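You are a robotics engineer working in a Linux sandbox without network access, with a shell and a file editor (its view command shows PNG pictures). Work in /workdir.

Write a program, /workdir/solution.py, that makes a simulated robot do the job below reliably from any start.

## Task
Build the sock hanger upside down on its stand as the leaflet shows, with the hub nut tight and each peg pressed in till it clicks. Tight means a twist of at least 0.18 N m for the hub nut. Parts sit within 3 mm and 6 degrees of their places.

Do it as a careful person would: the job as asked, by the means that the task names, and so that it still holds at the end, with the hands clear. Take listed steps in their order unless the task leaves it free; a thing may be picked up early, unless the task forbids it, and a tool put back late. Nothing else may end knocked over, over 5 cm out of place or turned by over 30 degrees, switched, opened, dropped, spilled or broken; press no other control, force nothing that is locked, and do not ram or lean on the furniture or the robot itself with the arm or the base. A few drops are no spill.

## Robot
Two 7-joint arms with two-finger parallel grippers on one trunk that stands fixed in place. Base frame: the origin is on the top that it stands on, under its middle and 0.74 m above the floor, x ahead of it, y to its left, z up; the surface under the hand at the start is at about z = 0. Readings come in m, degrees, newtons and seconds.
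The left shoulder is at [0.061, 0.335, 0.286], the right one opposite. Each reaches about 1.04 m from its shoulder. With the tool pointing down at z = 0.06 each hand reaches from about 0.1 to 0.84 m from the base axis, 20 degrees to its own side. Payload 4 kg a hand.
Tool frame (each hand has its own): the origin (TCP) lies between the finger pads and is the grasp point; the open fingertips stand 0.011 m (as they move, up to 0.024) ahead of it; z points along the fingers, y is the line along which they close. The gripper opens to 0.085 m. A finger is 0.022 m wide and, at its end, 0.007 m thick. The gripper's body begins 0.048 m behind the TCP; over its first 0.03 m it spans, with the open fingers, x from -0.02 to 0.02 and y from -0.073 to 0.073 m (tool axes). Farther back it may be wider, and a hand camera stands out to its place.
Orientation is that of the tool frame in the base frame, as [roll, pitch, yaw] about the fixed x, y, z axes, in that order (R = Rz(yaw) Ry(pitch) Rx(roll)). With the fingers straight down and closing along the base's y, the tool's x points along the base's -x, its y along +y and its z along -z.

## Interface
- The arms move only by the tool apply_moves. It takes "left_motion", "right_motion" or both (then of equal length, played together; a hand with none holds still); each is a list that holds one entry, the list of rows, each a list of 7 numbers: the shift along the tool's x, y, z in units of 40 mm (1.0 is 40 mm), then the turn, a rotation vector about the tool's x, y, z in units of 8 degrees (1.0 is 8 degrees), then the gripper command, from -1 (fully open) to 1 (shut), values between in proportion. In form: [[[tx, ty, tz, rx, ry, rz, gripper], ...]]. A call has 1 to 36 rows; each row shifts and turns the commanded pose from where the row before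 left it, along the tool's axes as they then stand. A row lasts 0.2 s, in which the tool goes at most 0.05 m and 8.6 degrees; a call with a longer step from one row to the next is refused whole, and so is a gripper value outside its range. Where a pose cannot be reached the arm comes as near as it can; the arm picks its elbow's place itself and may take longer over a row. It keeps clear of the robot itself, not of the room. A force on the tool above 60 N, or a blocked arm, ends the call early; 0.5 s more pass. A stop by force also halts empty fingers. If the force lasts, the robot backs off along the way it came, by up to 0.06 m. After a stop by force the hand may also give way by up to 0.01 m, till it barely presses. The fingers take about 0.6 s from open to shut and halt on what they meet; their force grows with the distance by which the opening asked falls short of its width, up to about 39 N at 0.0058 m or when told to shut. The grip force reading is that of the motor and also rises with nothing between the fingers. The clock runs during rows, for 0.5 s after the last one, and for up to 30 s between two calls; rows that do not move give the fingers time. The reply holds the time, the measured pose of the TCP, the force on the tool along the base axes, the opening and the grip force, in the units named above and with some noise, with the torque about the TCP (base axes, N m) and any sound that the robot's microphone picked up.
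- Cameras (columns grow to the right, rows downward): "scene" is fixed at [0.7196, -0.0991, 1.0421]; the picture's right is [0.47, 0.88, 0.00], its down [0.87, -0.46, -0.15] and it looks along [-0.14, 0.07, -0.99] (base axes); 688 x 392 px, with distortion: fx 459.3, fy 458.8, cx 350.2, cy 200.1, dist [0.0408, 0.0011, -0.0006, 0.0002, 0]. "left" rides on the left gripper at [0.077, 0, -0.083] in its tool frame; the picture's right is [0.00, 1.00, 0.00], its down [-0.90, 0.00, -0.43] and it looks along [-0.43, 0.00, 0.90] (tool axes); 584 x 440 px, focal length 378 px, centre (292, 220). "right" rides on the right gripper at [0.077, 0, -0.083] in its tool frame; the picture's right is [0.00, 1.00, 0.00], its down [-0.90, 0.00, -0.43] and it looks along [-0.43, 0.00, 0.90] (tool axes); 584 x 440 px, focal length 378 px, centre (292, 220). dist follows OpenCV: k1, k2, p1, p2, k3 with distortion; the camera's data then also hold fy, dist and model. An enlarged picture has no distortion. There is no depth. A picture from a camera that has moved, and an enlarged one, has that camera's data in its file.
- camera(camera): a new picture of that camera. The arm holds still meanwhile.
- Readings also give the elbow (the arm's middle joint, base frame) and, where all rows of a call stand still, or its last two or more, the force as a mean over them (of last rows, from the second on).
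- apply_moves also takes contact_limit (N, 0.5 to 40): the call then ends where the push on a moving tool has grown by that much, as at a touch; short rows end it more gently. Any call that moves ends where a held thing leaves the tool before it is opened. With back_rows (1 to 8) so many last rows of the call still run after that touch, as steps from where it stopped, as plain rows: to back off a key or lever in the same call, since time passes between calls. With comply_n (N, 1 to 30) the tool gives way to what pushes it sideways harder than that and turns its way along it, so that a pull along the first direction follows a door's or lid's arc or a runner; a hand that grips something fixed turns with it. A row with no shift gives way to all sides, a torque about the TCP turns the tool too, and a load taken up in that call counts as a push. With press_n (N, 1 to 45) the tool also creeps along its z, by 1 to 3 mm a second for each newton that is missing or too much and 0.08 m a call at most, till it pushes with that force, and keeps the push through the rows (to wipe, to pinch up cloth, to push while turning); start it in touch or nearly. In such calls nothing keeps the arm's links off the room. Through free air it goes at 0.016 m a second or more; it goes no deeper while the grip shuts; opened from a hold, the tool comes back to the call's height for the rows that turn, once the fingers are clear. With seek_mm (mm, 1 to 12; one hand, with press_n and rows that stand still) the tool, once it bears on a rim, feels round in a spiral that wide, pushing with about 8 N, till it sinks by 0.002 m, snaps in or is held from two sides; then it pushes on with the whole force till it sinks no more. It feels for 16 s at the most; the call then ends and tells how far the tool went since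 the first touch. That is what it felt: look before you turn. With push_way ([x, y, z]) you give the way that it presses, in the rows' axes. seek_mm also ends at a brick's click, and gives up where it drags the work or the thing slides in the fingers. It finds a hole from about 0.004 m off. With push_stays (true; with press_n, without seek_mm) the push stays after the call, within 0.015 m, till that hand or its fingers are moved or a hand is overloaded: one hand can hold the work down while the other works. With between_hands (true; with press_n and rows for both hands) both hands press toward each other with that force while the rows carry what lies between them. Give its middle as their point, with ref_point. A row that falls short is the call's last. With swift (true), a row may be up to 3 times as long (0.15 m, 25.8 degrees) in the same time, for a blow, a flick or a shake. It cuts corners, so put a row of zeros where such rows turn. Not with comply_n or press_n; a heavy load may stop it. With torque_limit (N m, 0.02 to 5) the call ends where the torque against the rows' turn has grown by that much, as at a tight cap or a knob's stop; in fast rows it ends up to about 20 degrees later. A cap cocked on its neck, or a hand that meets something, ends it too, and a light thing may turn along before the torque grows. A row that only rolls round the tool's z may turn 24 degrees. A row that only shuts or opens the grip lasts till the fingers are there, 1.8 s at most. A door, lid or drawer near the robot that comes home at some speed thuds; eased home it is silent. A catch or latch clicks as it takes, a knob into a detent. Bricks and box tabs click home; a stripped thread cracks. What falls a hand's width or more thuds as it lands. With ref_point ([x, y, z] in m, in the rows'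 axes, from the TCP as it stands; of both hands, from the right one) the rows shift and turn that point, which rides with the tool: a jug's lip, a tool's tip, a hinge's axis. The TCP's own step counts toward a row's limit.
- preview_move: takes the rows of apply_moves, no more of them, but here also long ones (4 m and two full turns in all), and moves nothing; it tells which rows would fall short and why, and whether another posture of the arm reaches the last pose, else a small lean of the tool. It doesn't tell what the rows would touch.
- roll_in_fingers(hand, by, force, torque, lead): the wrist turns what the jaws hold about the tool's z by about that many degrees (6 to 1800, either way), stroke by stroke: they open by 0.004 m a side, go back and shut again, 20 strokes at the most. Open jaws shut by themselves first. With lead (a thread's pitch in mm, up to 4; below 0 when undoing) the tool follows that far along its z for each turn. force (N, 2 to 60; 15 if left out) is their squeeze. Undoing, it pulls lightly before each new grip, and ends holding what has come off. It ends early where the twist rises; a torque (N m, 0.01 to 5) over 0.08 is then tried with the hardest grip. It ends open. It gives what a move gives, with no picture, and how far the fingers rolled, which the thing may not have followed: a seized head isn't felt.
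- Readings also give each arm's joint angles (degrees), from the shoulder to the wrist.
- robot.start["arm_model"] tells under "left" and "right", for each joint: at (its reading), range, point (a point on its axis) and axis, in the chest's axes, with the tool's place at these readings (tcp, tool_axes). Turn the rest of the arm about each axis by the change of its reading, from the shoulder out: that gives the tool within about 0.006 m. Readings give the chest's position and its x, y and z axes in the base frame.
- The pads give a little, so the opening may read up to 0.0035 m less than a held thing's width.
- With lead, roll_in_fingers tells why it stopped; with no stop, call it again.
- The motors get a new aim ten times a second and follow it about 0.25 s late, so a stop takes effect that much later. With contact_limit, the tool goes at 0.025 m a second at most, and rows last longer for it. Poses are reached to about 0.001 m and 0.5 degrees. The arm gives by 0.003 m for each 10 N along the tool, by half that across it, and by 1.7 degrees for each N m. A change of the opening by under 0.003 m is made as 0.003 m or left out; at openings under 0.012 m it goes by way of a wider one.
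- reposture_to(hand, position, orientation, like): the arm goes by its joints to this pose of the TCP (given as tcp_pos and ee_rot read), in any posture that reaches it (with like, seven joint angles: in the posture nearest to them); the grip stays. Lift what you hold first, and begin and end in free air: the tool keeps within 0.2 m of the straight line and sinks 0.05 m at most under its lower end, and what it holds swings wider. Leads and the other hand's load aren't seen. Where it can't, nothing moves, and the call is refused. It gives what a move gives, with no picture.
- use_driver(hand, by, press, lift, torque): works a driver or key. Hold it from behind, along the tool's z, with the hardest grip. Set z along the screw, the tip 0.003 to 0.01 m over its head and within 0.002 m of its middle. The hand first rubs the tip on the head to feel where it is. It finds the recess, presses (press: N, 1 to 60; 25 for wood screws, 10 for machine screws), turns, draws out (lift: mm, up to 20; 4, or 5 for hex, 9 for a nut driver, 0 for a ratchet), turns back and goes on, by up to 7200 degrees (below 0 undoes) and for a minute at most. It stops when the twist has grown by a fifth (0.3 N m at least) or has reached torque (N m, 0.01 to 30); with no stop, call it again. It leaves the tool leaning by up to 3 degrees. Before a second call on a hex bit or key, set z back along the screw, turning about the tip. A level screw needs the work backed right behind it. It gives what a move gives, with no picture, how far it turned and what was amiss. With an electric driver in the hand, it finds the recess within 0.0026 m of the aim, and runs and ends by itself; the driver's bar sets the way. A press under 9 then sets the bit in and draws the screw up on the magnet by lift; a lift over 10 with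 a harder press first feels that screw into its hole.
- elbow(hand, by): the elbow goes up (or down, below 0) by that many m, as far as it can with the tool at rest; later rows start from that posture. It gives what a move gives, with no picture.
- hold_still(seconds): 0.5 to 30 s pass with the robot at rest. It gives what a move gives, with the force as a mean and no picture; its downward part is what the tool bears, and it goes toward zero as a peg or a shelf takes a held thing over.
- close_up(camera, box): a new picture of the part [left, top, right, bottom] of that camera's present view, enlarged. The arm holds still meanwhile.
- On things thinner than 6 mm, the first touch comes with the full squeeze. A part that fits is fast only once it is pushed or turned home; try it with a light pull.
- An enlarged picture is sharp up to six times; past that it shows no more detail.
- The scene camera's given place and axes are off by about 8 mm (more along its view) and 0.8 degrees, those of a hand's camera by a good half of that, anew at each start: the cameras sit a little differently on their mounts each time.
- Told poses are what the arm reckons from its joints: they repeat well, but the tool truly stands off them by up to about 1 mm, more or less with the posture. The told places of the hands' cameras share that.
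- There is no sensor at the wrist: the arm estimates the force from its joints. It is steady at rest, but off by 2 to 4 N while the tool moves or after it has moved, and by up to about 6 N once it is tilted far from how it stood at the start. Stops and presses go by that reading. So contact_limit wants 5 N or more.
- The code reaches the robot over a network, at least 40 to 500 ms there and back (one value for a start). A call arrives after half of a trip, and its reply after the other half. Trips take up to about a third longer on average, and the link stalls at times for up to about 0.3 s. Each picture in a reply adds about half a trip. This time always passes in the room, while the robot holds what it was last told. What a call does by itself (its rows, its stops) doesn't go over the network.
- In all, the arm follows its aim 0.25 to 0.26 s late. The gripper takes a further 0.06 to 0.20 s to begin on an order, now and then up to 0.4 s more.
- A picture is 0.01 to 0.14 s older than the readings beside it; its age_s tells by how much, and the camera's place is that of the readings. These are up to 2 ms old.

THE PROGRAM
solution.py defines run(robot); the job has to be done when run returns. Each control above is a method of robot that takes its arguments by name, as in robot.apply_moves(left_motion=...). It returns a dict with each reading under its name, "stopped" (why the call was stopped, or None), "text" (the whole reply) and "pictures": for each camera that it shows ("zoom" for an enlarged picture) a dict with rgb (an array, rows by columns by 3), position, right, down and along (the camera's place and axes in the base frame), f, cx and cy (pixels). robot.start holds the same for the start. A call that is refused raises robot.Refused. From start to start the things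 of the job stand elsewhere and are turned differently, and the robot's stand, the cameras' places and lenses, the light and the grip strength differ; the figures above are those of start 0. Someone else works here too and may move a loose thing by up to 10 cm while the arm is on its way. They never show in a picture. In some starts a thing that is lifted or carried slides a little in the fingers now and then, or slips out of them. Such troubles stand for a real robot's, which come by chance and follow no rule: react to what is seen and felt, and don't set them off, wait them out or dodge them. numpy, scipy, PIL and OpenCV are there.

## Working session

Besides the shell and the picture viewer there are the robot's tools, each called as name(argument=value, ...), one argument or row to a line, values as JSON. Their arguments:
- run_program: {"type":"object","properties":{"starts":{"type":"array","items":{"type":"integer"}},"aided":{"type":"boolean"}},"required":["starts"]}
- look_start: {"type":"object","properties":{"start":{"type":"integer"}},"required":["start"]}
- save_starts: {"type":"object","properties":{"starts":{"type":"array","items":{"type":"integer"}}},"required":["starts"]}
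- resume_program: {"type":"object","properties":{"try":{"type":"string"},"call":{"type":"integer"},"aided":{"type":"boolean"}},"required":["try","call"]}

Start 0 reads:
t: 0.0
left_tcp_pos: [0.4489, 0.0993, 0.3061]
left_ee_rot: [180.0, 0.0, 180.0]
left_ft_force: [0.0, 0.0, 0.0]
left_wrist_torque: [0.0, 0.0, 0.0]
left_finger_gap: 0.085
left_finger_force: 0.0
left_joint angles: [12.2, 22.5, -27.4, 81.2, 10.4, 78.8, 140.2]
left_elbow: [0.216, 0.3018, 0.6757]
right_tcp_pos: [0.379, -0.2607, 0.3558]
right_ee_rot: [179.9, 0.0, -179.9]
right_ft_force: [0.0, 0.0, 0.0]
right_wrist_torque: [0.0, 0.0, 0.0]
right_finger_gap: 0.085
right_finger_force: 0.0
right_joint angles: [121.3, -30.1, 74.2, 97.1, 28.8, 91.6, 131.5]
right_elbow: [0.1751, -0.5, 0.6529]
chest position: [-0.0002, 0.0, 0.2858]
chest axes: [[1.0, -0.0002, 0.0], [0.0002, 1.0, 0.0], [0.0, 0.0, 1.0]]
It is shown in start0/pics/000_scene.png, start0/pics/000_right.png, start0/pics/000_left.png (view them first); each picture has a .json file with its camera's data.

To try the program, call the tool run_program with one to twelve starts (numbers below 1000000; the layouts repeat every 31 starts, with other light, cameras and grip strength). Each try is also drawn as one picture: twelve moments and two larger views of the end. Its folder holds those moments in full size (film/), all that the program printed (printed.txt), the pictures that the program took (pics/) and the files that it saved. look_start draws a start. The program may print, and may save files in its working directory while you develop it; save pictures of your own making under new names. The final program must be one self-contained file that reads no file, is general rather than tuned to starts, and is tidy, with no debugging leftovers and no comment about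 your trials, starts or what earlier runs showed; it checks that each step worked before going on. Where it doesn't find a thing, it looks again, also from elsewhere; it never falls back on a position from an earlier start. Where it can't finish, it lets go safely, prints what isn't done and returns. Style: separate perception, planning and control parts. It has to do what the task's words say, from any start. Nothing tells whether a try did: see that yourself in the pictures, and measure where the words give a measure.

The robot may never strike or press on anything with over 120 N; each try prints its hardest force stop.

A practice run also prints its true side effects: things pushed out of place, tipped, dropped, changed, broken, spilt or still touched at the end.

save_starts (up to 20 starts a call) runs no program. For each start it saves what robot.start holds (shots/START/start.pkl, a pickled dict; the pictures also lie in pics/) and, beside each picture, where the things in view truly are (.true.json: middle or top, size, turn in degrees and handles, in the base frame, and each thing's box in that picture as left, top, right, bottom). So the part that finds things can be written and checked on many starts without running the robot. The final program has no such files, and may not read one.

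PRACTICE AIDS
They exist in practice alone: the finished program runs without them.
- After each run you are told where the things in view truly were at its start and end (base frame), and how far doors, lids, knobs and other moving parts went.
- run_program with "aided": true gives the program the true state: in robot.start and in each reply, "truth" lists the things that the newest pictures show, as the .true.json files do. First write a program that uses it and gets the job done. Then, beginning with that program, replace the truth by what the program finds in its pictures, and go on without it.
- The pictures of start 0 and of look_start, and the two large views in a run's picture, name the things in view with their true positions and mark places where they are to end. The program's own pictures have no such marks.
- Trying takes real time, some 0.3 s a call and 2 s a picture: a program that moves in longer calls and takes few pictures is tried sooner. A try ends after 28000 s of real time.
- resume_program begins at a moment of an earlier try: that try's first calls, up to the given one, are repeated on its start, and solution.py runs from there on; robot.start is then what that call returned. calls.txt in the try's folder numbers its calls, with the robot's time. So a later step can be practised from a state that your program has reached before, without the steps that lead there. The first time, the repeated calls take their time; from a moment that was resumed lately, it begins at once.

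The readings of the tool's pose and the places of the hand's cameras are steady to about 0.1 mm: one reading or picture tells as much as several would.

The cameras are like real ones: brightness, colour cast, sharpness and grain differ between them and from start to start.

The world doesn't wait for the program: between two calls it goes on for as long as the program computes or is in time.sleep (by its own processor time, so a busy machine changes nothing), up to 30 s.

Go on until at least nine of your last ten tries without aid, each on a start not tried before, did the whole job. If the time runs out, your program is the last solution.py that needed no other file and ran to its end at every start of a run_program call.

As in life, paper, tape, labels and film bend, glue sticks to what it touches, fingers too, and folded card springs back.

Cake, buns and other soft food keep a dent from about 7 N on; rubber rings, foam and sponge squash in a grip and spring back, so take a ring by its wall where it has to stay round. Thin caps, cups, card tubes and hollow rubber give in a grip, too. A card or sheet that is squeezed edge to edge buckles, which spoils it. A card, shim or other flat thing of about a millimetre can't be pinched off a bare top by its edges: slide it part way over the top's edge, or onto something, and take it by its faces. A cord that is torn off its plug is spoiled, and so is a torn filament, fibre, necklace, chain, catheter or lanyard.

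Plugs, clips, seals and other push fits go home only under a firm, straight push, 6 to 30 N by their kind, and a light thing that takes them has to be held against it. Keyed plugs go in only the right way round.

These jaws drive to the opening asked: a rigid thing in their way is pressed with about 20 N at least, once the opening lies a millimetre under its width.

```bash
cd /workdir; ls -laR . | head -50; cat start0/pics/*.json; nproc; free -g; python3 -c "import numpy, scipy, cv2, PIL; print(numpy.__version__, scipy.__version__, cv2.__version__, PIL.__version__)"
```

```text
.:
total 16
drwxr-xr-x  4 agent agent 4096 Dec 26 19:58 .
drwxr-xr-x 22 root  root  4096 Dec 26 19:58 ..
drwxr-xr-x  2 agent agent 4096 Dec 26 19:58 pics
drwxr-xr-x  3 agent agent 4096 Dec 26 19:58 start0

./pics:
total 8
drwxr-xr-x 2 agent agent 4096 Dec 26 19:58 .
drwxr-xr-x 4 agent agent 4096 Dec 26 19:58 ..

./start0:
total 12
drwxr-xr-x 3 agent agent 4096 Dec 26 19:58 .
drwxr-xr-x 4 agent agent 4096 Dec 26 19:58 ..
drwxr-xr-x 2 agent agent 4096 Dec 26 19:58 pics

./start0/pics:
total 1192
drwxr-xr-x 2 agent agent   4096 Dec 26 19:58 .
drwxr-xr-x 3 agent agent   4096 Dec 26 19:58 ..
-rw-r--r-- 1 agent agent    193 Jan  1  1970 000_left.json
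-rw-r--r-- 1 agent agent 370647 Jan  1  1970 000_left.png
-rw-r--r-- 1 agent agent    195 Jan  1  1970 000_right.json
-rw-r--r-- 1 agent agent 351958 Jan  1  1970 000_right.png
-rw-r--r-- 1 agent agent    276 Jan  1  1970 000_scene.json
-rw-r--r-- 1 agent agent 474515 Jan  1  1970 000_scene.png
{"position": [0.3721, 0.1003, 0.39], "right": [-0.0005, 1.0, 0.0007], "down": [0.9027, 0.0003, 0.4302], "along": [0.4302, 0.0009, -0.9027], "f": 377.7, "cx": 292.0, "cy": 220.0, "age_s": 0.039}{"position": [0.3025, -0.2609, 0.4381], "right": [-0.0023, 1.0, 0.0023], "down": [0.9028, 0.0011, 0.4301], "along": [0.4301, 0.003, -0.9028], "f": 377.7, "cx": 292.0, "cy": 220.0, "age_s": 0.026}{"position": [0.7196, -0.0991, 1.0421], "right": [0.4671, 0.8842, 0.0], "down": [0.8738, -0.4615, -0.1533], "along": [-0.1355, 0.0716, -0.9882], "f": 459.3, "cx": 350.2, "cy": 200.1, "fy": 458.8, "dist": [0.0408, 0.0011, -0.0006, 0.0002, 0], "model": "radial", "age_s": 0.064}2
               total        used        free      shared  buff/cache   available
Mem:               3           0           3           0           0           3
Swap:              0           0           0
2.3.5 1.16.1 4.12.0 12.3.0
```

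View /workdir/start0/pics/000_scene.png

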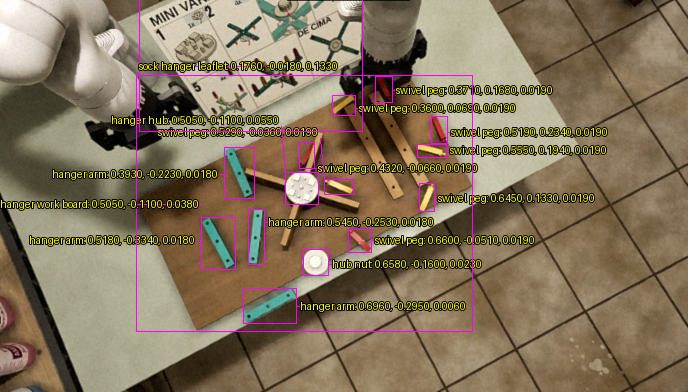

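View /workdir/start0/pics/000_right.png

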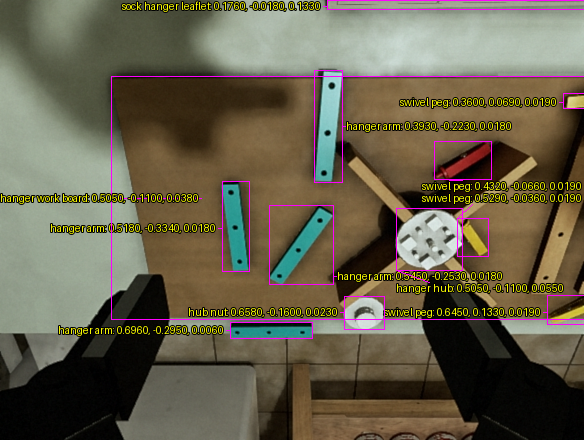

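View /workdir/start0/pics/000_left.png

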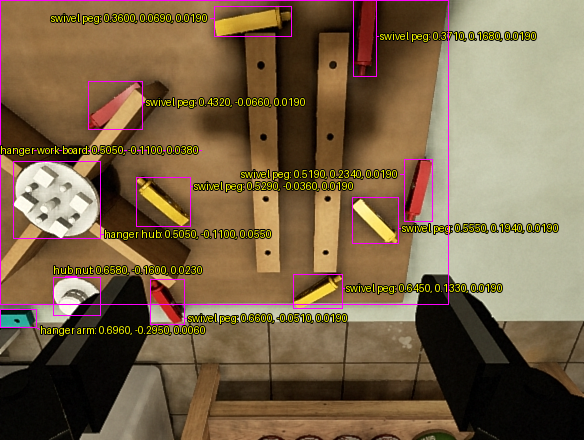

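save_starts(
  starts=[0,1,2,3,4,5,6,7,8,9,10,11],
)

```text
shots/0: start.pkl, pics/000_scene.true.json, pics/000_right.true.json, pics/000_left.true.json
shots/1: start.pkl, pics/000_scene.true.json, pics/000_right.true.json, pics/000_left.true.json
shots/2: start.pkl, pics/000_scene.true.json, pics/000_right.true.json, pics/000_left.true.json
shots/3: start.pkl, pics/000_scene.true.json, pics/000_right.true.json, pics/000_left.true.json
shots/4: start.pkl, pics/000_scene.true.json, pics/000_right.true.json, pics/000_left.true.json
shots/5: start.pkl, pics/000_scene.true.json, pics/000_right.true.json, pics/000_left.true.json
shots/6: start.pkl, pics/000_scene.true.json, pics/000_right.true.json, pics/000_left.true.json
shots/7: start.pkl, pics/000_scene.true.json, pics/000_right.true.json, pics/000_left.true.json
shots/8: start.pkl, pics/000_scene.true.json, pics/000_right.true.json, pics/000_left.true.json
shots/9: start.pkl, pics/000_scene.true.json, pics/000_right.true.json, pics/000_left.true.json
shots/10: start.pkl, pics/000_scene.true.json, pics/000_right.true.json, pics/000_left.true.json
shots/11: start.pkl, pics/000_scene.true.json, pics/000_right.true.json, pics/000_left.true.json
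```

look_start(
  start=1,
)

```text
t: 0.0
left_tcp_pos: [0.413, 0.2023, 0.3541]
left_ee_rot: [-180.0, 0.0, 180.0]
left_ft_force: [0.0, 0.0, 0.0]
left_wrist_torque: [0.0, 0.0, 0.0]
left_finger_gap: 0.0851
left_finger_force: 0.0
left_joint angles: [-9.4, 11.4, -36.1, 87.4, 6.8, 83.4, 153.1]
left_elbow: [0.1379, 0.35, 0.6989]
right_tcp_pos: [0.3515, -0.1361, 0.3769]
right_ee_rot: [-180.0, 0.1, 179.9]
right_ft_force: [0.0, 0.0, 0.0]
right_wrist_torque: [0.0, 0.0, 0.0]
right_finger_gap: 0.0851
right_finger_force: 0.1
right_joint angles: [7.7, 6.4, -29.3, 87.7, 3.2, 86.6, 143.0]
right_elbow: [0.105, -0.3298, 0.7041]
chest position: [0.0, -0.0, 0.2856]
chest axes: [[1.0, 0.0, 0.0], [0.0, 1.0, 0.0], [0.0, 0.0, 1.0]]
pictures: runs/002_start1/pics/000_scene.png, runs/002_start1/pics/000_right.png, runs/002_start1/pics/000_left.png
```

```bash
cd /workdir; ls -R shots/0 runs; cat shots/0/pics/000_scene.true.json; echo; python3 -c "
import pickle
s=pickle.load(open('shots/0/start.pkl','rb'))
for k,v in s.items():
    if k=='pictures':
        for c,p in v.items(): print(c,{a:(b.shape if hasattr(b,'shape') else b) for a,b in p.items()})
    else: print(k,repr(v))
"
```

```text
runs:
002_start1

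runs/002_start1:
pics

runs/002_start1/pics:
000_left.json
000_left.png
000_right.json
000_right.png
000_scene.json
000_scene.png

shots/0:
pics
start.pkl

shots/0/pics:
000_left.json
000_left.png
000_left.true.json
000_right.json
000_right.png
000_right.true.json
000_scene.json
000_scene.png
000_scene.true.json
{"time_s": 0.0, "things": [{"name": "hanger arm", "centre": [0.545, -0.253, 0.018], "size": [0.121, 0.02, 0.012], "yaw": 148.0, "tilt": 0, "foot_top_z": [0.012, 0.024], "box": [248, 209, 264, 264]}, {"name": "hanger arm", "centre": [0.696, -0.295, 0.006], "size": [0.121, 0.02, 0.012], "yaw": 90.0, "tilt": 180, "foot_top_z": [0.0, 0.012], "box": [243, 288, 296, 323]}, {"name": "hanger arm", "centre": [0.518, -0.334, 0.018], "size": [0.121, 0.02, 0.012], "yaw": 3.0, "tilt": 0, "foot_top_z": [0.012, 0.024], "box": [201, 217, 235, 269]}, {"name": "hanger arm", "centre": [0.393, -0.223, 0.018], "size": [0.121, 0.02, 0.012], "yaw": 177.0, "tilt": 0, "foot_top_z": [0.012, 0.024], "box": [224, 147, 254, 198]}, {"name": "swivel peg", "centre": [0.36, 0.069, 0.019], "size": [0.017, 0.017, 0.067], "yaw": -81.0, "tilt": 93, "foot_top_z": [0.009, 0.03], "box": [332, 95, 355, 115]}, {"name": "swivel peg", "centre": [0.66, -0.051, 0.019], "size": [0.017, 0.017, 0.067], "yaw": 19.0, "tilt": 93, "foot_top_z": [0.009, 0.03], "box": [348, 229, 371, 252]}, {"name": "swivel peg", "centre": [0.645, 0.133, 0.019], "size": [0.017, 0.017, 0.067], "yaw": -51.0, "tilt": 93, "foot_top_z": [0.009, 0.03], "box": [419, 183, 434, 211]}, {"name": "swivel peg", "centre": [0.432, -0.066, 0.019], "size": [0.017, 0.017, 0.067], "yaw": 123.0, "tilt": 93, "foot_top_z": [0.009, 0.03], "box": [299, 142, 314, 168]}, {"name": "swivel peg", "centre": [0.529, -0.036, 0.019], "size": [0.017, 0.017, 0.067], "yaw":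 40.0, "tilt": 93, "foot_top_z": [0.009, 0.03], "box": [324, 179, 353, 194]}, {"name": "swivel peg", "centre": [0.519, 0.234, 0.019], "size": [0.017, 0.017, 0.067], "yaw": 173.0, "tilt": 93, "foot_top_z": [0.009, 0.03], "box": [431, 116, 447, 143]}, {"name": "swivel peg", "centre": [0.555, 0.194, 0.019], "size": [0.017, 0.017, 0.067], "yaw": -135.0, "tilt": 93, "foot_top_z": [0.009, 0.03], "box": [417, 144, 446, 157]}, {"name": "swivel peg", "centre": [0.371, 0.168, 0.019], "size": [0.017, 0.017, 0.067], "yaw": 178.0, "tilt": 93, "foot_top_z": [0.009, 0.03], "box": [375, 76, 392, 102]}, {"name": "hub nut", "centre": [0.658, -0.16, 0.023], "size": [0.058, 0.058, 0.021], "yaw": -112.0, "tilt": 0, "foot_top_z": [0.012, 0.033], "box": [303, 249, 328, 275]}, {"name": "hanger hub", "centre": [0.505, -0.11, 0.055], "size": [0.072, 0.072, 0.081], "yaw": 135.0, "tilt": 0, "foot_top_z": [0.014, 0.095], "box": [285, 172, 318, 204]}, {"name": "hanger work board", "centre": [0.505, -0.11, 0.038], "size": [0.7, 0.33, 0.076], "yaw": 90.0, "tilt": 0, "foot_top_z": [0.0, 0.076], "box": [136, 75, 472, 331]}, {"name": "sock hanger leaflet", "centre": [0.176, -0.018, 0.133], "size": [0.42, 0.193, 0.265], "yaw": 91.0, "tilt": 0, "foot_top_z": [0.0, 0.265], "box": [139, -2, 362, 131]}]}
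stopped None
text 't: 0.0\nleft_tcp_pos: [0.4489, 0.0993, 0.3061]\nleft_ee_rot: [180.0, 0.0, 180.0]\nleft_ft_force: [0.0, 0.0, 0.0]\nleft_wrist_torque: [0.0, 0.0, 0.0]\nleft_finger_gap: 0.085\nleft_finger_force: 0.0\nleft_joint angles: [12.2, 22.5, -27.4, 81.2, 10.4, 78.8, 140.2]\nleft_elbow: [0.216, 0.3018, 0.6757]\nright_tcp_pos: [0.379, -0.2607, 0.3558]\nright_ee_rot: [179.9, 0.0, -179.9]\nright_ft_force: [0.0, 0.0, 0.0]\nright_wrist_torque: [0.0, 0.0, 0.0]\nright_finger_gap: 0.085\nright_finger_force: 0.0\nright_joint angles: [121.3, -30.1, 74.2, 97.1, 28.8, 91.6, 131.5]\nright_elbow: [0.1751, -0.5, 0.6529]\nchest position: [-0.0002, 0.0, 0.2858]\nchest axes: [[1.0, -0.0002, 0.0], [0.0002, 1.0, 0.0], [0.0, 0.0, 1.0]]'
t 0.0
left_tcp_pos [0.4489, 0.0993, 0.3061]
left_ee_rot [180.0, 0.0, 180.0]
left_ft_force [0.0, 0.0, 0.0]
left_wrist_torque [0.0, 0.0, 0.0]
left_finger_gap 0.085
left_finger_force 0.0
left_joint angles [12.2, 22.5, -27.4, 81.2, 10.4, 78.8, 140.2]
left_elbow [0.216, 0.3018, 0.6757]
right_tcp_pos [0.379, -0.2607, 0.3558]
right_ee_rot [179.9, 0.0, -179.9]
right_ft_force [0.0, 0.0, 0.0]
right_wrist_torque [0.0, 0.0, 0.0]
right_finger_gap 0.085
right_finger_force 0.0
right_joint angles [121.3, -30.1, 74.2, 97.1, 28.8, 91.6, 131.5]
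right_elbow [0.1751, -0.5, 0.6529]
chest position [-0.0002, 0.0, 0.2858]
chest axes [[1.0, -0.0002, 0.0], [0.0002, 1.0, 0.0], [0.0, 0.0, 1.0]]
scene {'position': (3,), 'right': (3,), 'down': (3,), 'along': (3,), 'f': 459.3, 'cx': 350.2, 'cy': 200.1, 'fy': 458.8, 'dist': (5,), 'model': 'radial', 'age_s': 0.064, 'rgb': (392, 688, 3)}
right {'position': (3,), 'right': (3,), 'down': (3,), 'along': (3,), 'f': 377.7, 'cx': 292.0, 'cy': 220.0, 'age_s': 0.026, 'rgb': (440, 584, 3)}
left {'position': (3,), 'right': (3,), 'down': (3,), 'along': (3,), 'f': 377.7, 'cx': 292.0, 'cy': 220.0, 'age_s': 0.039, 'rgb': (440, 584, 3)}
arm_model {'left': {'at': [12.2, 22.52, -27.45, 81.19, 10.37, 78.78, 140.16], 'range': [[-175.0, 175.0], [-126.0, 126.0], [-175.0, 175.0], [2.0, 145.0], [-175.0, 175.0], [-117.0, 117.0], [-175.0, 175.0]], 'point': [[0.06, 0.33, -0.1283], [0.0611, 0.3353, 0.0], [0.1412, 0.3245, 0.1944], [0.2161, 0.3025, 0.3898], [0.3692, 0.1665, 0.3505], [0.4489, 0.0997, 0.3299], [0.4488, 0.0996, 0.1624]], 'axis': [[0.0, 0.0, -1.0], [0.2113, 0.9774, 0.0], [0.3743, -0.0809, 0.9238], [0.6037, 0.7774, -0.1765], [0.7529, -0.6288, -0.1943], [0.641, 0.7676, 0.0], [0.0003, -0.0002, -1.0]], 'slides': [False, False, False, False, False, False, False], 'tcp': [0.4488, 0.0995, 0.0204], 'tool_axes': [[-1.0, 0.0004, -0.0003], [0.0004, 1.0, -0.0002], [0.0003, -0.0002, -1.0]]}, 'right': {'at': [121.34, -30.06, 74.2, 97.08, 28.79, 91.58, 131.53], 'range': [[-175.0, 175.0], [-126.0, 126.0], [-175.0, 175.0], [2.0, 145.0], [-175.0, 175.0], [-117.0, 117.0], [-175.0, 175.0]], 'point': [[0.06, -0.33, -0.1283], [0.0646, -0.3272, 0.0], [0.1248, -0.4139, 0.1821], [0.1754, -0.5003, 0.3673], [0.3091, -0.3405, 0.3763], [0.3791, -0.261, 0.3794], [0.379, -0.2607, 0.2119]], 'axis': [[0.0, 0.0, 1.0], [-0.8541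, -0.5201, 0.0], [-0.2605, 0.4278, -0.8655], [-0.6657, 0.5697, 0.482], [-0.6618, -0.7492, -0.0286], [-0.7495, 0.662, 0.0006], [-0.0002, -0.0012, 1.0]], 'slides': [False, False, False, False, False, False, False], 'tcp': [0.379, -0.2605, 0.0699], 'tool_axes': [[-1.0, -0.0013, -0.0002], [-0.0013, 1.0, 0.0012], [0.0002, 0.0012, -1.0]]}}
```

View /workdir/runs/002_start1/pics/000_scene.png

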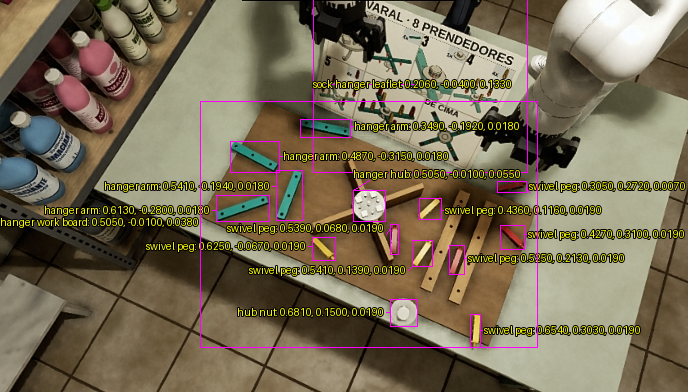

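```bash
cd /workdir; cat > solution.py <<'EOF'
import numpy as np
def run(robot):
    r = robot.close_up(camera="scene", box=[310,0,530,160])
    print(r["text"])
    print({k:v for k,v in r["pictures"]["zoom"].items() if k!="rgb"}, r["pictures"]["zoom"]["rgb"].shape)
    for b in ([320,20,430,90],[400,20,510,90],[320,60,430,130],[400,80,510,160],[310,160,430,250],[200,110,350,230],[380,170,540,330]):
        r = robot.close_up(camera="scene", box=b)
        print({k:v for k,v in r["pictures"]["zoom"].items() if k!="rgb"}, r["pictures"]["zoom"]["rgb"].shape)
    print([m for m in dir(robot) if not m.startswith('_')])
EOF
python3 - <<'EOF'
import pickle, numpy as np, cv2
ims=[]
for i in range(12):
    s=pickle.load(open(f'shots/{i}/start.pkl','rb'))
    ims.append(s['pictures']['scene']['rgb'])
    print(i, s['pictures']['scene']['position'], s['left_tcp_pos'], s['right_tcp_pos'], s['chest position'])
for k in range(2):
    m=np.vstack([np.hstack(ims[k*6+j*2:k*6+j*2+2]) for j in range(3)])
    cv2.imwrite(f'pics/m{k}.png', m[:,:,::-1])
EOF
```

```text
0 [ 0.7196 -0.0991  1.0421] [0.4489, 0.0993, 0.3061] [0.379, -0.2607, 0.3558] [-0.0002, 0.0, 0.2858]
1 [0.8206 0.0908 1.0891] [0.413, 0.2023, 0.3541] [0.3515, -0.1361, 0.3769] [0.0, -0.0, 0.2856]
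2 [0.7539 0.0676 1.0579] [0.406, 0.2161, 0.3347] [0.3489, -0.1404, 0.3842] [0.0001, 0.0001, 0.2856]
3 [0.815 0.114 1.059] [0.3604, 0.1069, 0.3515] [0.4881, -0.2406, 0.3294] [-0.0001, 0.0002, 0.2858]
4 [0.7188 0.16   1.0789] [0.4001, 0.2263, 0.3137] [0.3589, -0.1112, 0.3998] [-0.0001, -0.0, 0.2858]
5 [0.8681 0.0104 1.0919] [0.3998, 0.2277, 0.3117] [0.4412, -0.1297, 0.33] [0.0, 0.0001, 0.2857]
6 [ 0.8655 -0.1573  1.3973] [0.3507, 0.1361, 0.3849] [0.383, -0.2548, 0.3509] [0.0, 0.0002, 0.286]
7 [ 0.7663 -0.0753  1.0632] [0.4172, 0.1931, 0.3514] [0.3468, -0.1462, 0.3909] [-0.0001, 0.0001, 0.2859]
8 [0.7553 0.0501 1.0721] [0.336, 0.1706, 0.3963] [0.4153, -0.1978, 0.3423] [-0.0003, 0.0, 0.2857]
9 [ 0.7036 -0.017   1.0676] [0.4167, 0.1943, 0.3325] [0.3561, -0.1214, 0.3908] [0.0001, -0.0002, 0.286]
10 [0.7926 0.0751 1.0338] [0.3436, 0.1542, 0.4085] [0.4203, -0.1862, 0.3303] [-0.0001, 0.0, 0.2857]
11 [0.7337 0.1261 1.0496] [0.3554, 0.1243, 0.3649] [0.3543, -0.1254, 0.3823] [-0.0001, 0.0002, 0.286]
```

run_program(
  starts=[1],
)

```text
start 1: the program ran to its end; ended at 2 s after 8 calls; force stops 0; side effects: none; picture: runs/003_start1/film.png
truly, at the start (base frame, m): hanger arm middle [0.613, -0.28, 0.018], turned -45.0 degrees; hanger arm middle [0.541, -0.194, 0.018], turned -174.0 degrees; hanger arm middle [0.487, -0.315, 0.018], turned 85.0 degrees; hanger arm middle [0.349, -0.192, 0.018], turned -79.0 degrees; swivel peg middle [0.654, 0.303, 0.019], turned -166.0 degrees; swivel peg middle [0.525, 0.213, 0.019], turned 2.0 degrees; swivel peg middle [0.625, -0.067, 0.019], turned -111.0 degrees; swivel peg middle [0.539, 0.068, 0.019], turned 19.0 degrees; swivel peg middle [0.436, 0.116, 0.019], turned -23.0 degrees; swivel peg middle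 [0.427, 0.31, 0.019], turned -116.0 degrees; swivel peg middle [0.541, 0.139, 0.019], turned -11.0 degrees; swivel peg middle [0.305, 0.272, 0.007], turned -56.0 degrees; hub nut middle [0.681, 0.15, 0.019], turned 6.0 degrees; sock hanger leaflet middle [0.206, -0.04, 0.133], turned 88.0 degrees; hanger hub middle [0.505, -0.01, 0.055], turned 135.0 degrees; hanger work board middle [0.505, -0.01, 0.038], turned 90.0 degrees
truly, at the end (base frame, m): hanger arm middle [0.613, -0.28, 0.018], turned -45.0 degrees; hanger arm middle [0.541, -0.194, 0.018], turned -174.0 degrees; hanger arm middle [0.487, -0.315, 0.018], turned 85.0 degrees; hanger arm middle [0.349, -0.192, 0.018], turned -79.0 degrees; swivel peg middle [0.654, 0.303, 0.019], turned -166.0 degrees; swivel peg middle [0.525, 0.213, 0.019], turned 2.0 degrees; swivel peg middle [0.625, -0.067, 0.019], turned -111.0 degrees; swivel peg middle [0.539, 0.068, 0.019], turned 19.0 degrees; swivel peg middle [0.436, 0.116, 0.019], turned -23.0 degrees; swivel peg middle [0.427, 0.31, 0.019], turned -116.0 degrees; swivel peg middle [0.541, 0.139, 0.019], turned -11.0 degrees; swivel peg middle [0.305, 0.272, 0.007], turned -56.0 degrees; hub nut middle [0.681, 0.15, 0.019], turned 6.0 degrees; sock hanger leaflet middle [0.206, -0.04, 0.133], turned 88.0 degrees; hanger hub middle [0.505, -0.01, 0.055], turned 135.0 degrees; hanger work board middle [0.505, -0.01, 0.038], turned 90.0 degrees
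2.45 times; it has an f, cx and cy of its own
{'position': array([0.8206, 0.0908, 1.0891]), 'right': array([-0.4151,  0.9098,  0.    ]), 'down': array([ 0.8611,  0.3929, -0.3227]), 'along': array([-0.2936, -0.134 , -0.9465]), 'f': 1215.4, 'cx': 174.2, 'cy': 486.1, 'age_s': 0.039} (389, 688, 3)
{'position': array([0.8206, 0.0908, 1.0891]), 'right': array([-0.4151,  0.9098,  0.    ]), 'down': array([ 0.8611,  0.3929, -0.3227]), 'along': array([-0.2936, -0.134 , -0.9465]), 'f': 2778.5, 'cx': 205.7, 'cy': 1003.5, 'age_s': 0.034} (389, 688, 3)
{'position': array([0.8206, 0.0908, 1.0891]), 'right': array([-0.4151,  0.9098,  0.    ]), 'down': array([ 0.8611,  0.3929, -0.3227]), 'along': array([-0.2936, -0.134 , -0.9465]), 'f': 2768.8, 'cx': -236.9, 'cy': 999.5, 'age_s': 0.038} (389, 688, 3)
{'position': array([0.8206, 0.0908, 1.0891]), 'right': array([-0.4151,  0.9098,  0.    ]), 'down': array([ 0.8611,  0.3929, -0.3227]), 'along': array([-0.2936, -0.134 , -0.9465]), 'f': 2768.8, 'cx': 205.9, 'cy': 779.4, 'age_s': 0.033} (389, 688, 3)
{'position': array([0.8206, 0.0908, 1.0891]), 'right': array([-0.4151,  0.9098,  0.    ]), 'down': array([ 0.8611,  0.3929, -0.3227]), 'along': array([-0.2936, -0.134 , -0.9465]), 'f': 2413.5, 'cx': -163.6, 'cy': 582.8, 'age_s': 0.047} (389, 688, 3)
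{'position': array([0.8206, 0.0908, 1.0891]), 'right': array([-0.4151,  0.9098,  0.    ]), 'down': array([ 0.8611,  0.3929, -0.3227]), 'along': array([-0.2936, -0.134 , -0.9465]), 'f': 2141.0, 'cx': 258.6, 'cy': 172.9, 'age_s': 0.052} (389, 688, 3)
{'position': array([0.8206, 0.0908, 1.0891]), 'right': array([-0.4151,  0.9098,  0.    ]), 'down': array([ 0.8611,  0.3929, -0.3227]), 'along': array([-0.2936, -0.134 , -0.9465]), 'f': 1606.8, 'cx': 586.5, 'cy': 291.5, 'age_s': 0.046} (389, 688, 3)
{'position': array([0.8206, 0.0908, 1.0891]), 'right': array([-0.4151,  0.9098,  0.    ]), 'down': array([ 0.8611,  0.3929, -0.3227]), 'along': array([-0.2936, -0.134 , -0.9465]), 'f': 1206.2, 'cx': 78.6, 'cy': 73.1, 'age_s': 0.031} (389, 688, 3)
['Refused', 'start']
```

View /workdir/pics/m0.png

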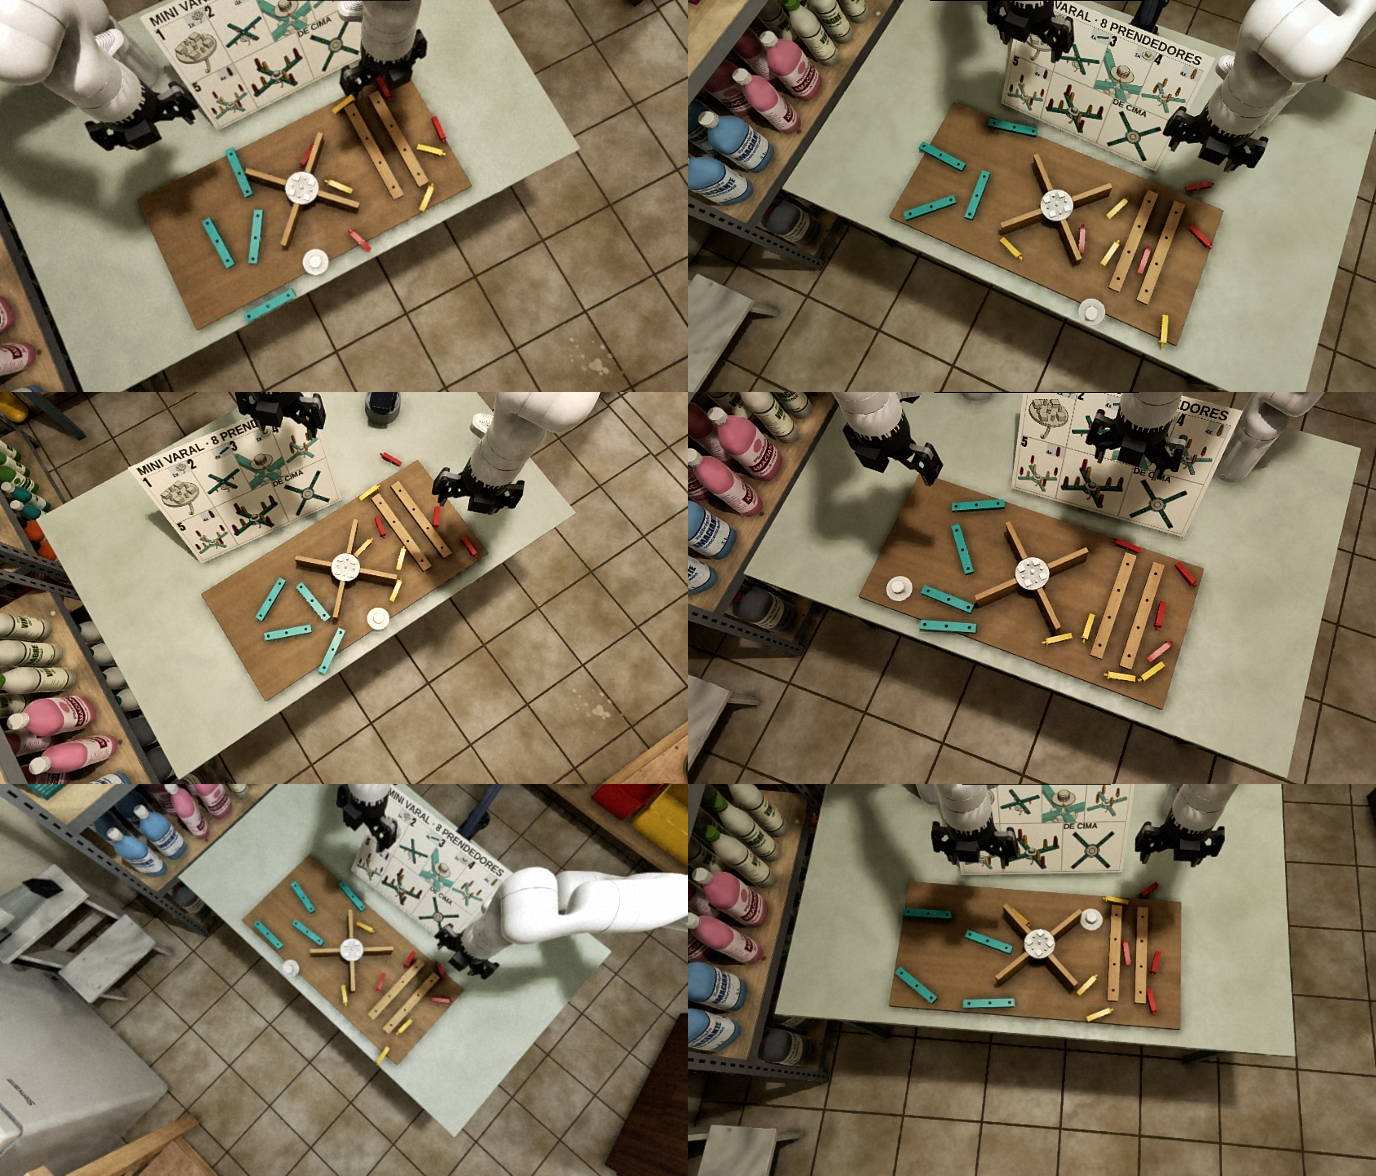

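View /workdir/pics/m1.png

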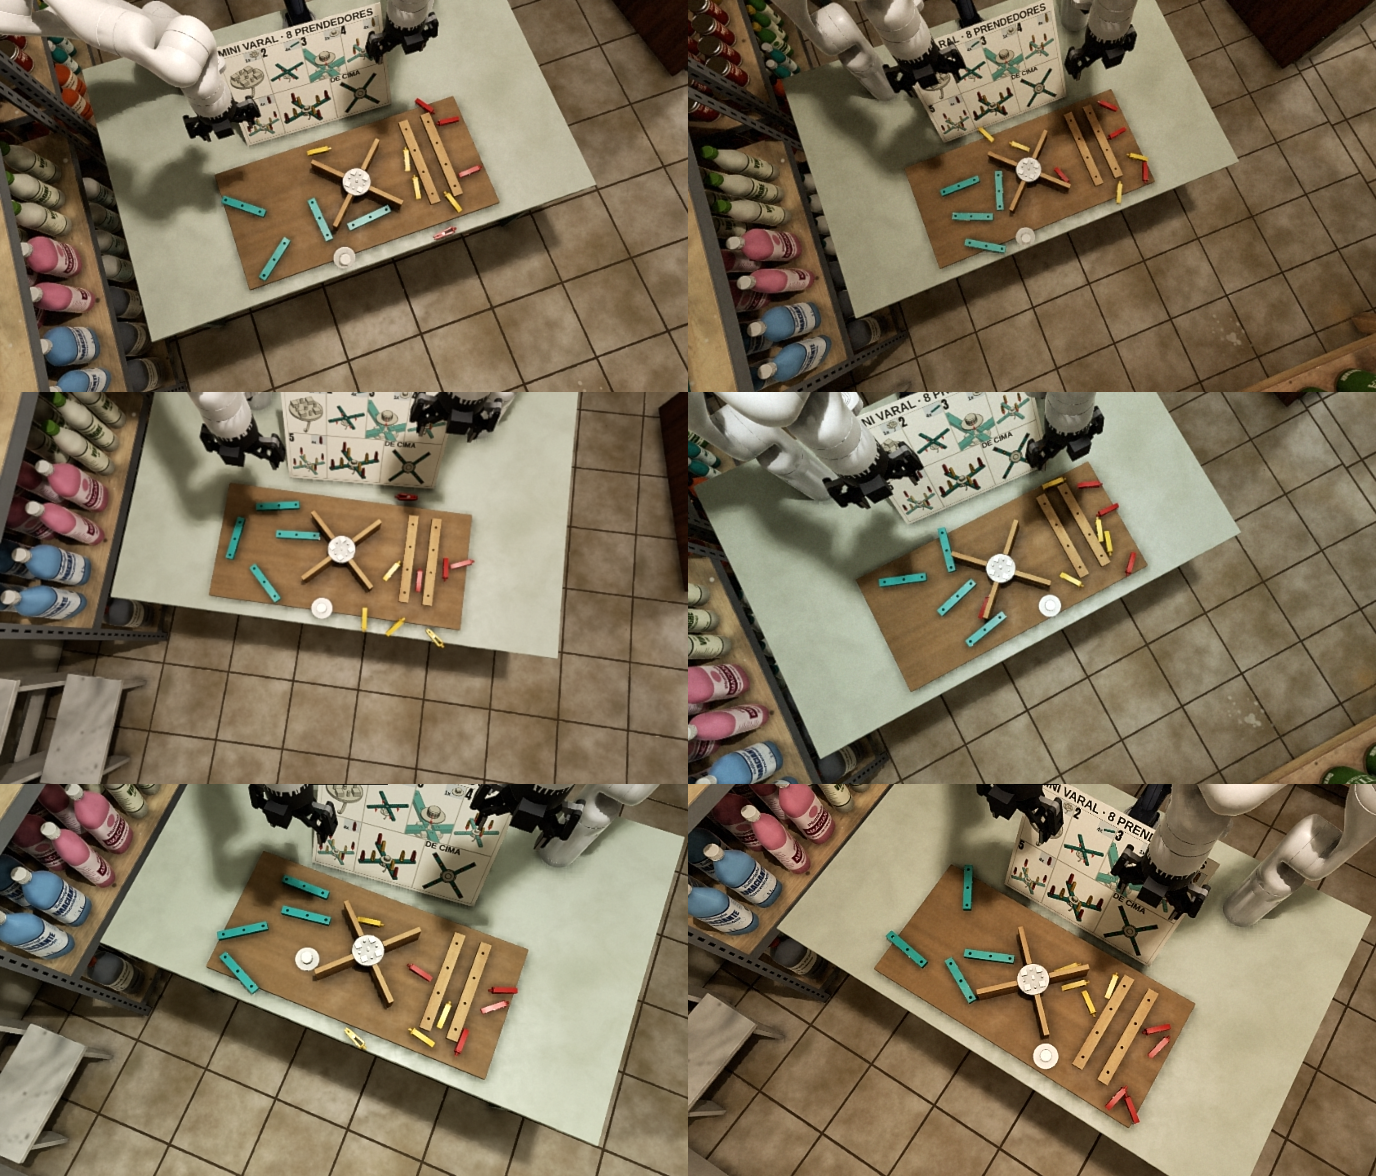

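```bash
cd /workdir; ls -R runs/003_start1; cat runs/003_start1/calls.txt; python3 - <<'EOF'
import cv2, glob, numpy as np
fs=sorted(glob.glob('runs/003_start1/pics/*zoom*.png'))
print(fs)
ims=[cv2.imread(f) for f in fs]
cv2.imwrite('pics/z0.png', np.vstack([np.hstack(ims[1:3]),np.hstack(ims[3:5])]))
cv2.imwrite('pics/z1.png', np.vstack([np.hstack([ims[0],ims[5]]),np.hstack(ims[6:8])]))
EOF
```

```text
runs/003_start1:
calls.txt
film
film.png
pics
printed.txt
solution.py

runs/003_start1/film:
00_0s.png
01_0s.png
02_0s.png
03_0s.png
04_0s.png
05_0s.png
06_2s.png
07_2s.png
08_2s.png
09_2s.png
10_2s.png
11_2s.png

runs/003_start1/pics:
000_left.json
000_left.png
000_right.json
000_right.png
000_scene.json
000_scene.png
001_zoom.json
001_zoom.png
002_zoom.json
002_zoom.png
003_zoom.json
003_zoom.png
004_zoom.json
004_zoom.png
005_zoom.json
005_zoom.png
006_zoom.json
006_zoom.png
007_zoom.json
007_zoom.png
008_zoom.json
008_zoom.png
1 0.1 s close_up
2 0.4 s close_up
3 0.7 s close_up
4 0.9 s close_up
5 1.2 s close_up
6 1.5 s close_up
7 1.7 s close_up
8 2.0 s close_up
['runs/003_start1/pics/001_zoom.png', 'runs/003_start1/pics/002_zoom.png', 'runs/003_start1/pics/003_zoom.png', 'runs/003_start1/pics/004_zoom.png', 'runs/003_start1/pics/005_zoom.png', 'runs/003_start1/pics/006_zoom.png', 'runs/003_start1/pics/007_zoom.png', 'runs/003_start1/pics/008_zoom.png']
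```

View /workdir/pics/z0.png

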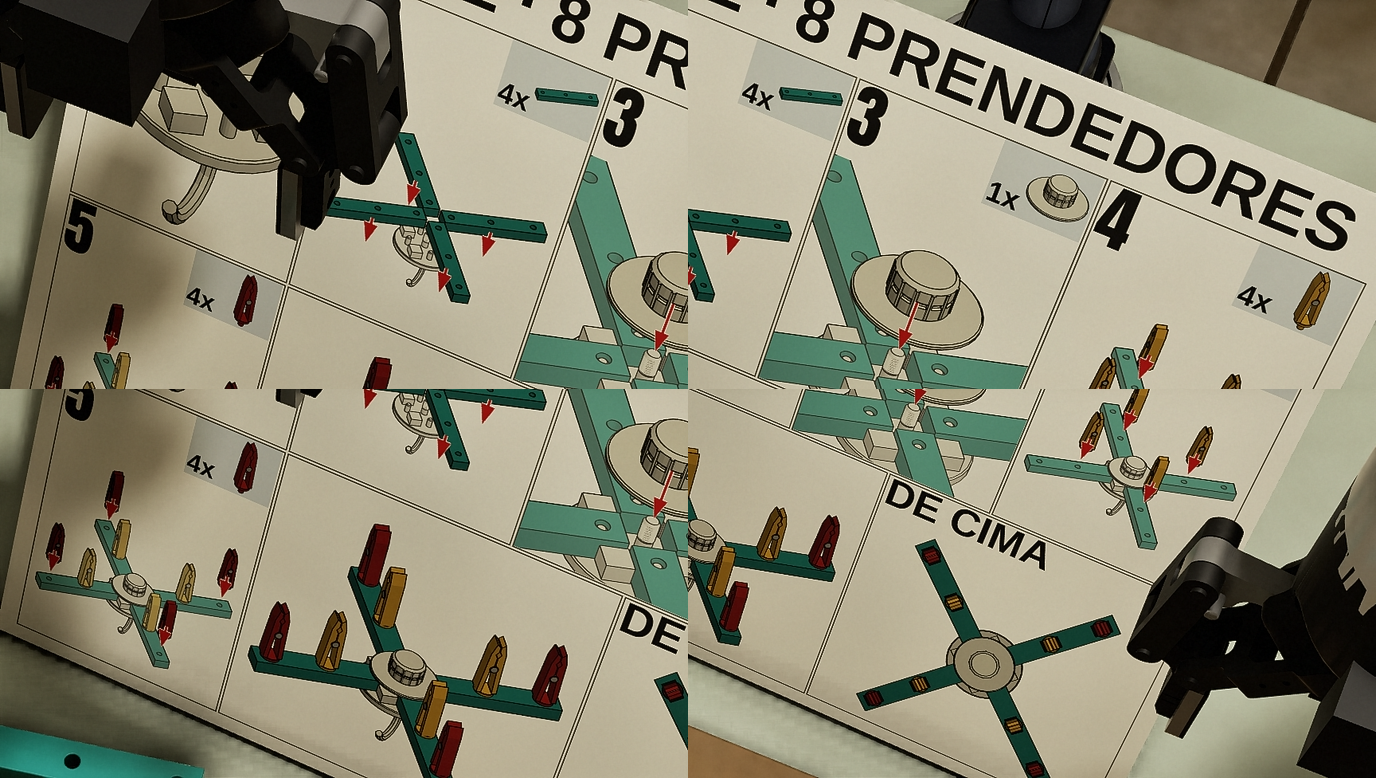

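View /workdir/pics/z1.png

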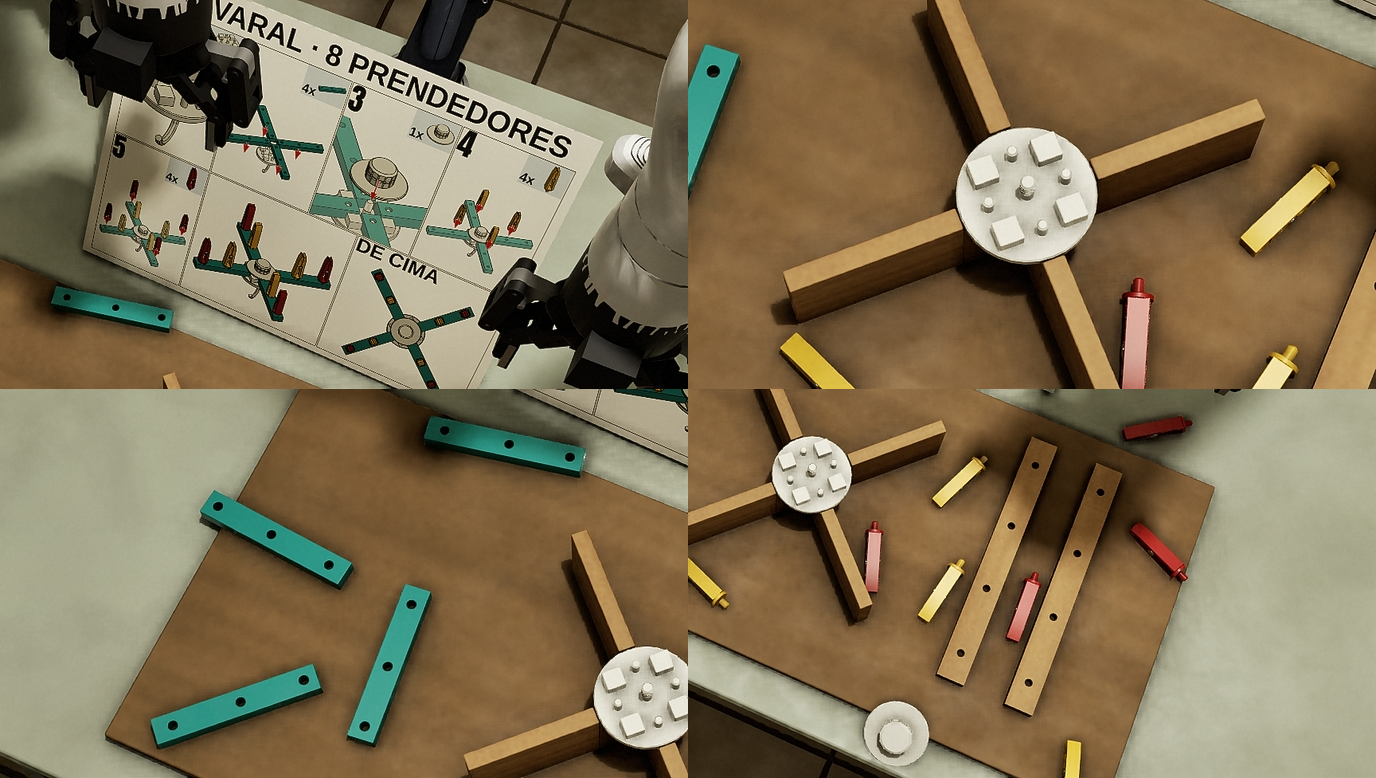

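```bash
cd /workdir; python3 - <<'EOF'
import json
for i in range(12):
    d=json.load(open(f'shots/{i}/pics/000_scene.true.json'))
    print('---',i)
    for t in d['things']:
        odd = t['name'] in('hub nut','hanger hub','sock hanger leaflet') or (t['name']=='swivel peg' and (t['tilt']!=93 or abs(t['centre'][2]-.019)>.001)) or (t['name']=='hanger arm' and (t['tilt']!=0 or abs(t['centre'][2]-.018)>.001))
        if odd: print(t['name'],t['centre'],t['yaw'],t['tilt'],t['foot_top_z'], [k for k in t if k not in('name','centre','size','yaw','tilt','foot_top_z','box')] or '')
    print(len(d['things']))
EOF
```

```text
--- 0
hanger arm [0.696, -0.295, 0.006] 90.0 180 [0.0, 0.012] 
hub nut [0.658, -0.16, 0.023] -112.0 0 [0.012, 0.033] 
hanger hub [0.505, -0.11, 0.055] 135.0 0 [0.014, 0.095] 
sock hanger leaflet [0.176, -0.018, 0.133] 91.0 0 [0.0, 0.265] 
16
--- 1
swivel peg [0.305, 0.272, 0.007] -56.0 93 [-0.003, 0.018] 
hub nut [0.681, 0.15, 0.019] 6.0 19 [-0.001, 0.04] 
sock hanger leaflet [0.206, -0.04, 0.133] 88.0 0 [0.0, 0.265] 
hanger hub [0.505, -0.01, 0.055] 135.0 0 [0.014, 0.095] 
16
--- 2
swivel peg [0.154, 0.052, 0.007] 72.0 93 [-0.003, 0.018] 
hub nut [0.608, 0.103, 0.023] 146.0 0 [0.012, 0.033] 
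sock hanger leaflet [0.351, -0.282, 0.133] 128.0 0 [0.0, 0.265] 
hanger hub [0.506, -0.003, 0.055] -180.0 0 [0.014, 0.095] 
16
--- 3
hub nut [0.622, -0.282, 0.023] 176.0 0 [0.012, 0.033] 
sock hanger leaflet [0.194, 0.063, 0.133] 93.0 0 [0.0, 0.265] 
hanger hub [0.505, -0.01, 0.055] 135.0 0 [0.014, 0.095] 
16
--- 4
swivel peg [0.681, 0.285, 0.016] -1.0 72 [-0.003, 0.035] 
hub nut [0.679, -0.124, 0.02] 34.0 20 [-0.004, 0.043] 
hanger hub [0.505, -0.01, 0.055] 135.0 0 [0.014, 0.095] 
sock hanger leaflet [0.177, -0.013, 0.133] 93.0 0 [0.0, 0.265] 
16
--- 5
swivel peg [0.315, 0.255, 0.007] 134.0 93 [-0.003, 0.018] 
hub nut [0.408, 0.113, 0.023] -173.0 0 [0.012, 0.033] 
hanger hub [0.505, -0.01, 0.055] 135.0 0 [0.014, 0.095] 
sock hanger leaflet [0.192, -0.031, 0.133] 96.0 0 [0.0, 0.265] 
16
--- 6
swivel peg [0.699, 0.17, 0.008] 4.0 93 [-0.002, 0.018] 
hub nut [0.676, -0.103, 0.021] -152.0 23 [-0.004, 0.046] 
sock hanger leaflet [0.199, -0.038, 0.133] 88.0 0 [0.0, 0.265] 
hanger hub [0.505, -0.01, 0.055] 135.0 0 [0.014, 0.095] 
16
--- 7
swivel peg [0.333, -0.089, 0.018] 170.0 84 [0.006, 0.031] 
hub nut [0.681, -0.092, 0.019] 123.0 19 [-0.004, 0.042] 
hanger hub [0.505, -0.01, 0.055] 135.0 0 [0.014, 0.095] 
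sock hanger leaflet [0.21, -0.01, 0.133] 90.0 0 [0.0, 0.265] 
16
--- 8
swivel peg [0.685, 0.163, 0.015] -5.0 108 [-0.005, 0.035] 
swivel peg [0.312, 0.149, 0.008] -175.0 93 [-0.002, 0.018] 
swivel peg [0.701, 0.274, 0.006] -39.0 90 [-0.002, 0.015] 
swivel peg [0.679, 0.076, 0.016] -1.0 70 [-0.003, 0.036] 
hub nut [0.663, -0.044, 0.023] 90.0 0 [0.012, 0.033] 
hanger hub [0.505, -0.01, 0.055] 135.0 0 [0.014, 0.095] 
sock hanger leaflet [0.19, 0.01, 0.133] 93.0 0 [0.0, 0.265] 
16
--- 9
hub nut [0.642, 0.058, 0.023] 103.0 0 [0.012, 0.033] 
hanger hub [0.505, -0.01, 0.055] 135.0 0 [0.014, 0.095] 
sock hanger leaflet [0.186, 0.04, 0.133] 86.0 0 [0.0, 0.265] 
16
--- 10
swivel peg [0.694, 0.036, 0.008] -22.0 93 [-0.002, 0.018] 
hub nut [0.562, -0.142, 0.023] 170.0 0 [0.012, 0.033] 
hanger hub [0.505, -0.01, 0.055] 135.0 0 [0.014, 0.095] 
sock hanger leaflet [0.206, -0.034, 0.133] 95.0 0 [0.0, 0.265] 
16
--- 11
hub nut [0.632, 0.102, 0.023] 146.0 0 [0.012, 0.033] 
sock hanger leaflet [0.218, -0.006, 0.133] 90.0 0 [0.0, 0.265] 
hanger hub [0.505, -0.01, 0.055] 135.0 0 [0.014, 0.095] 
16
```

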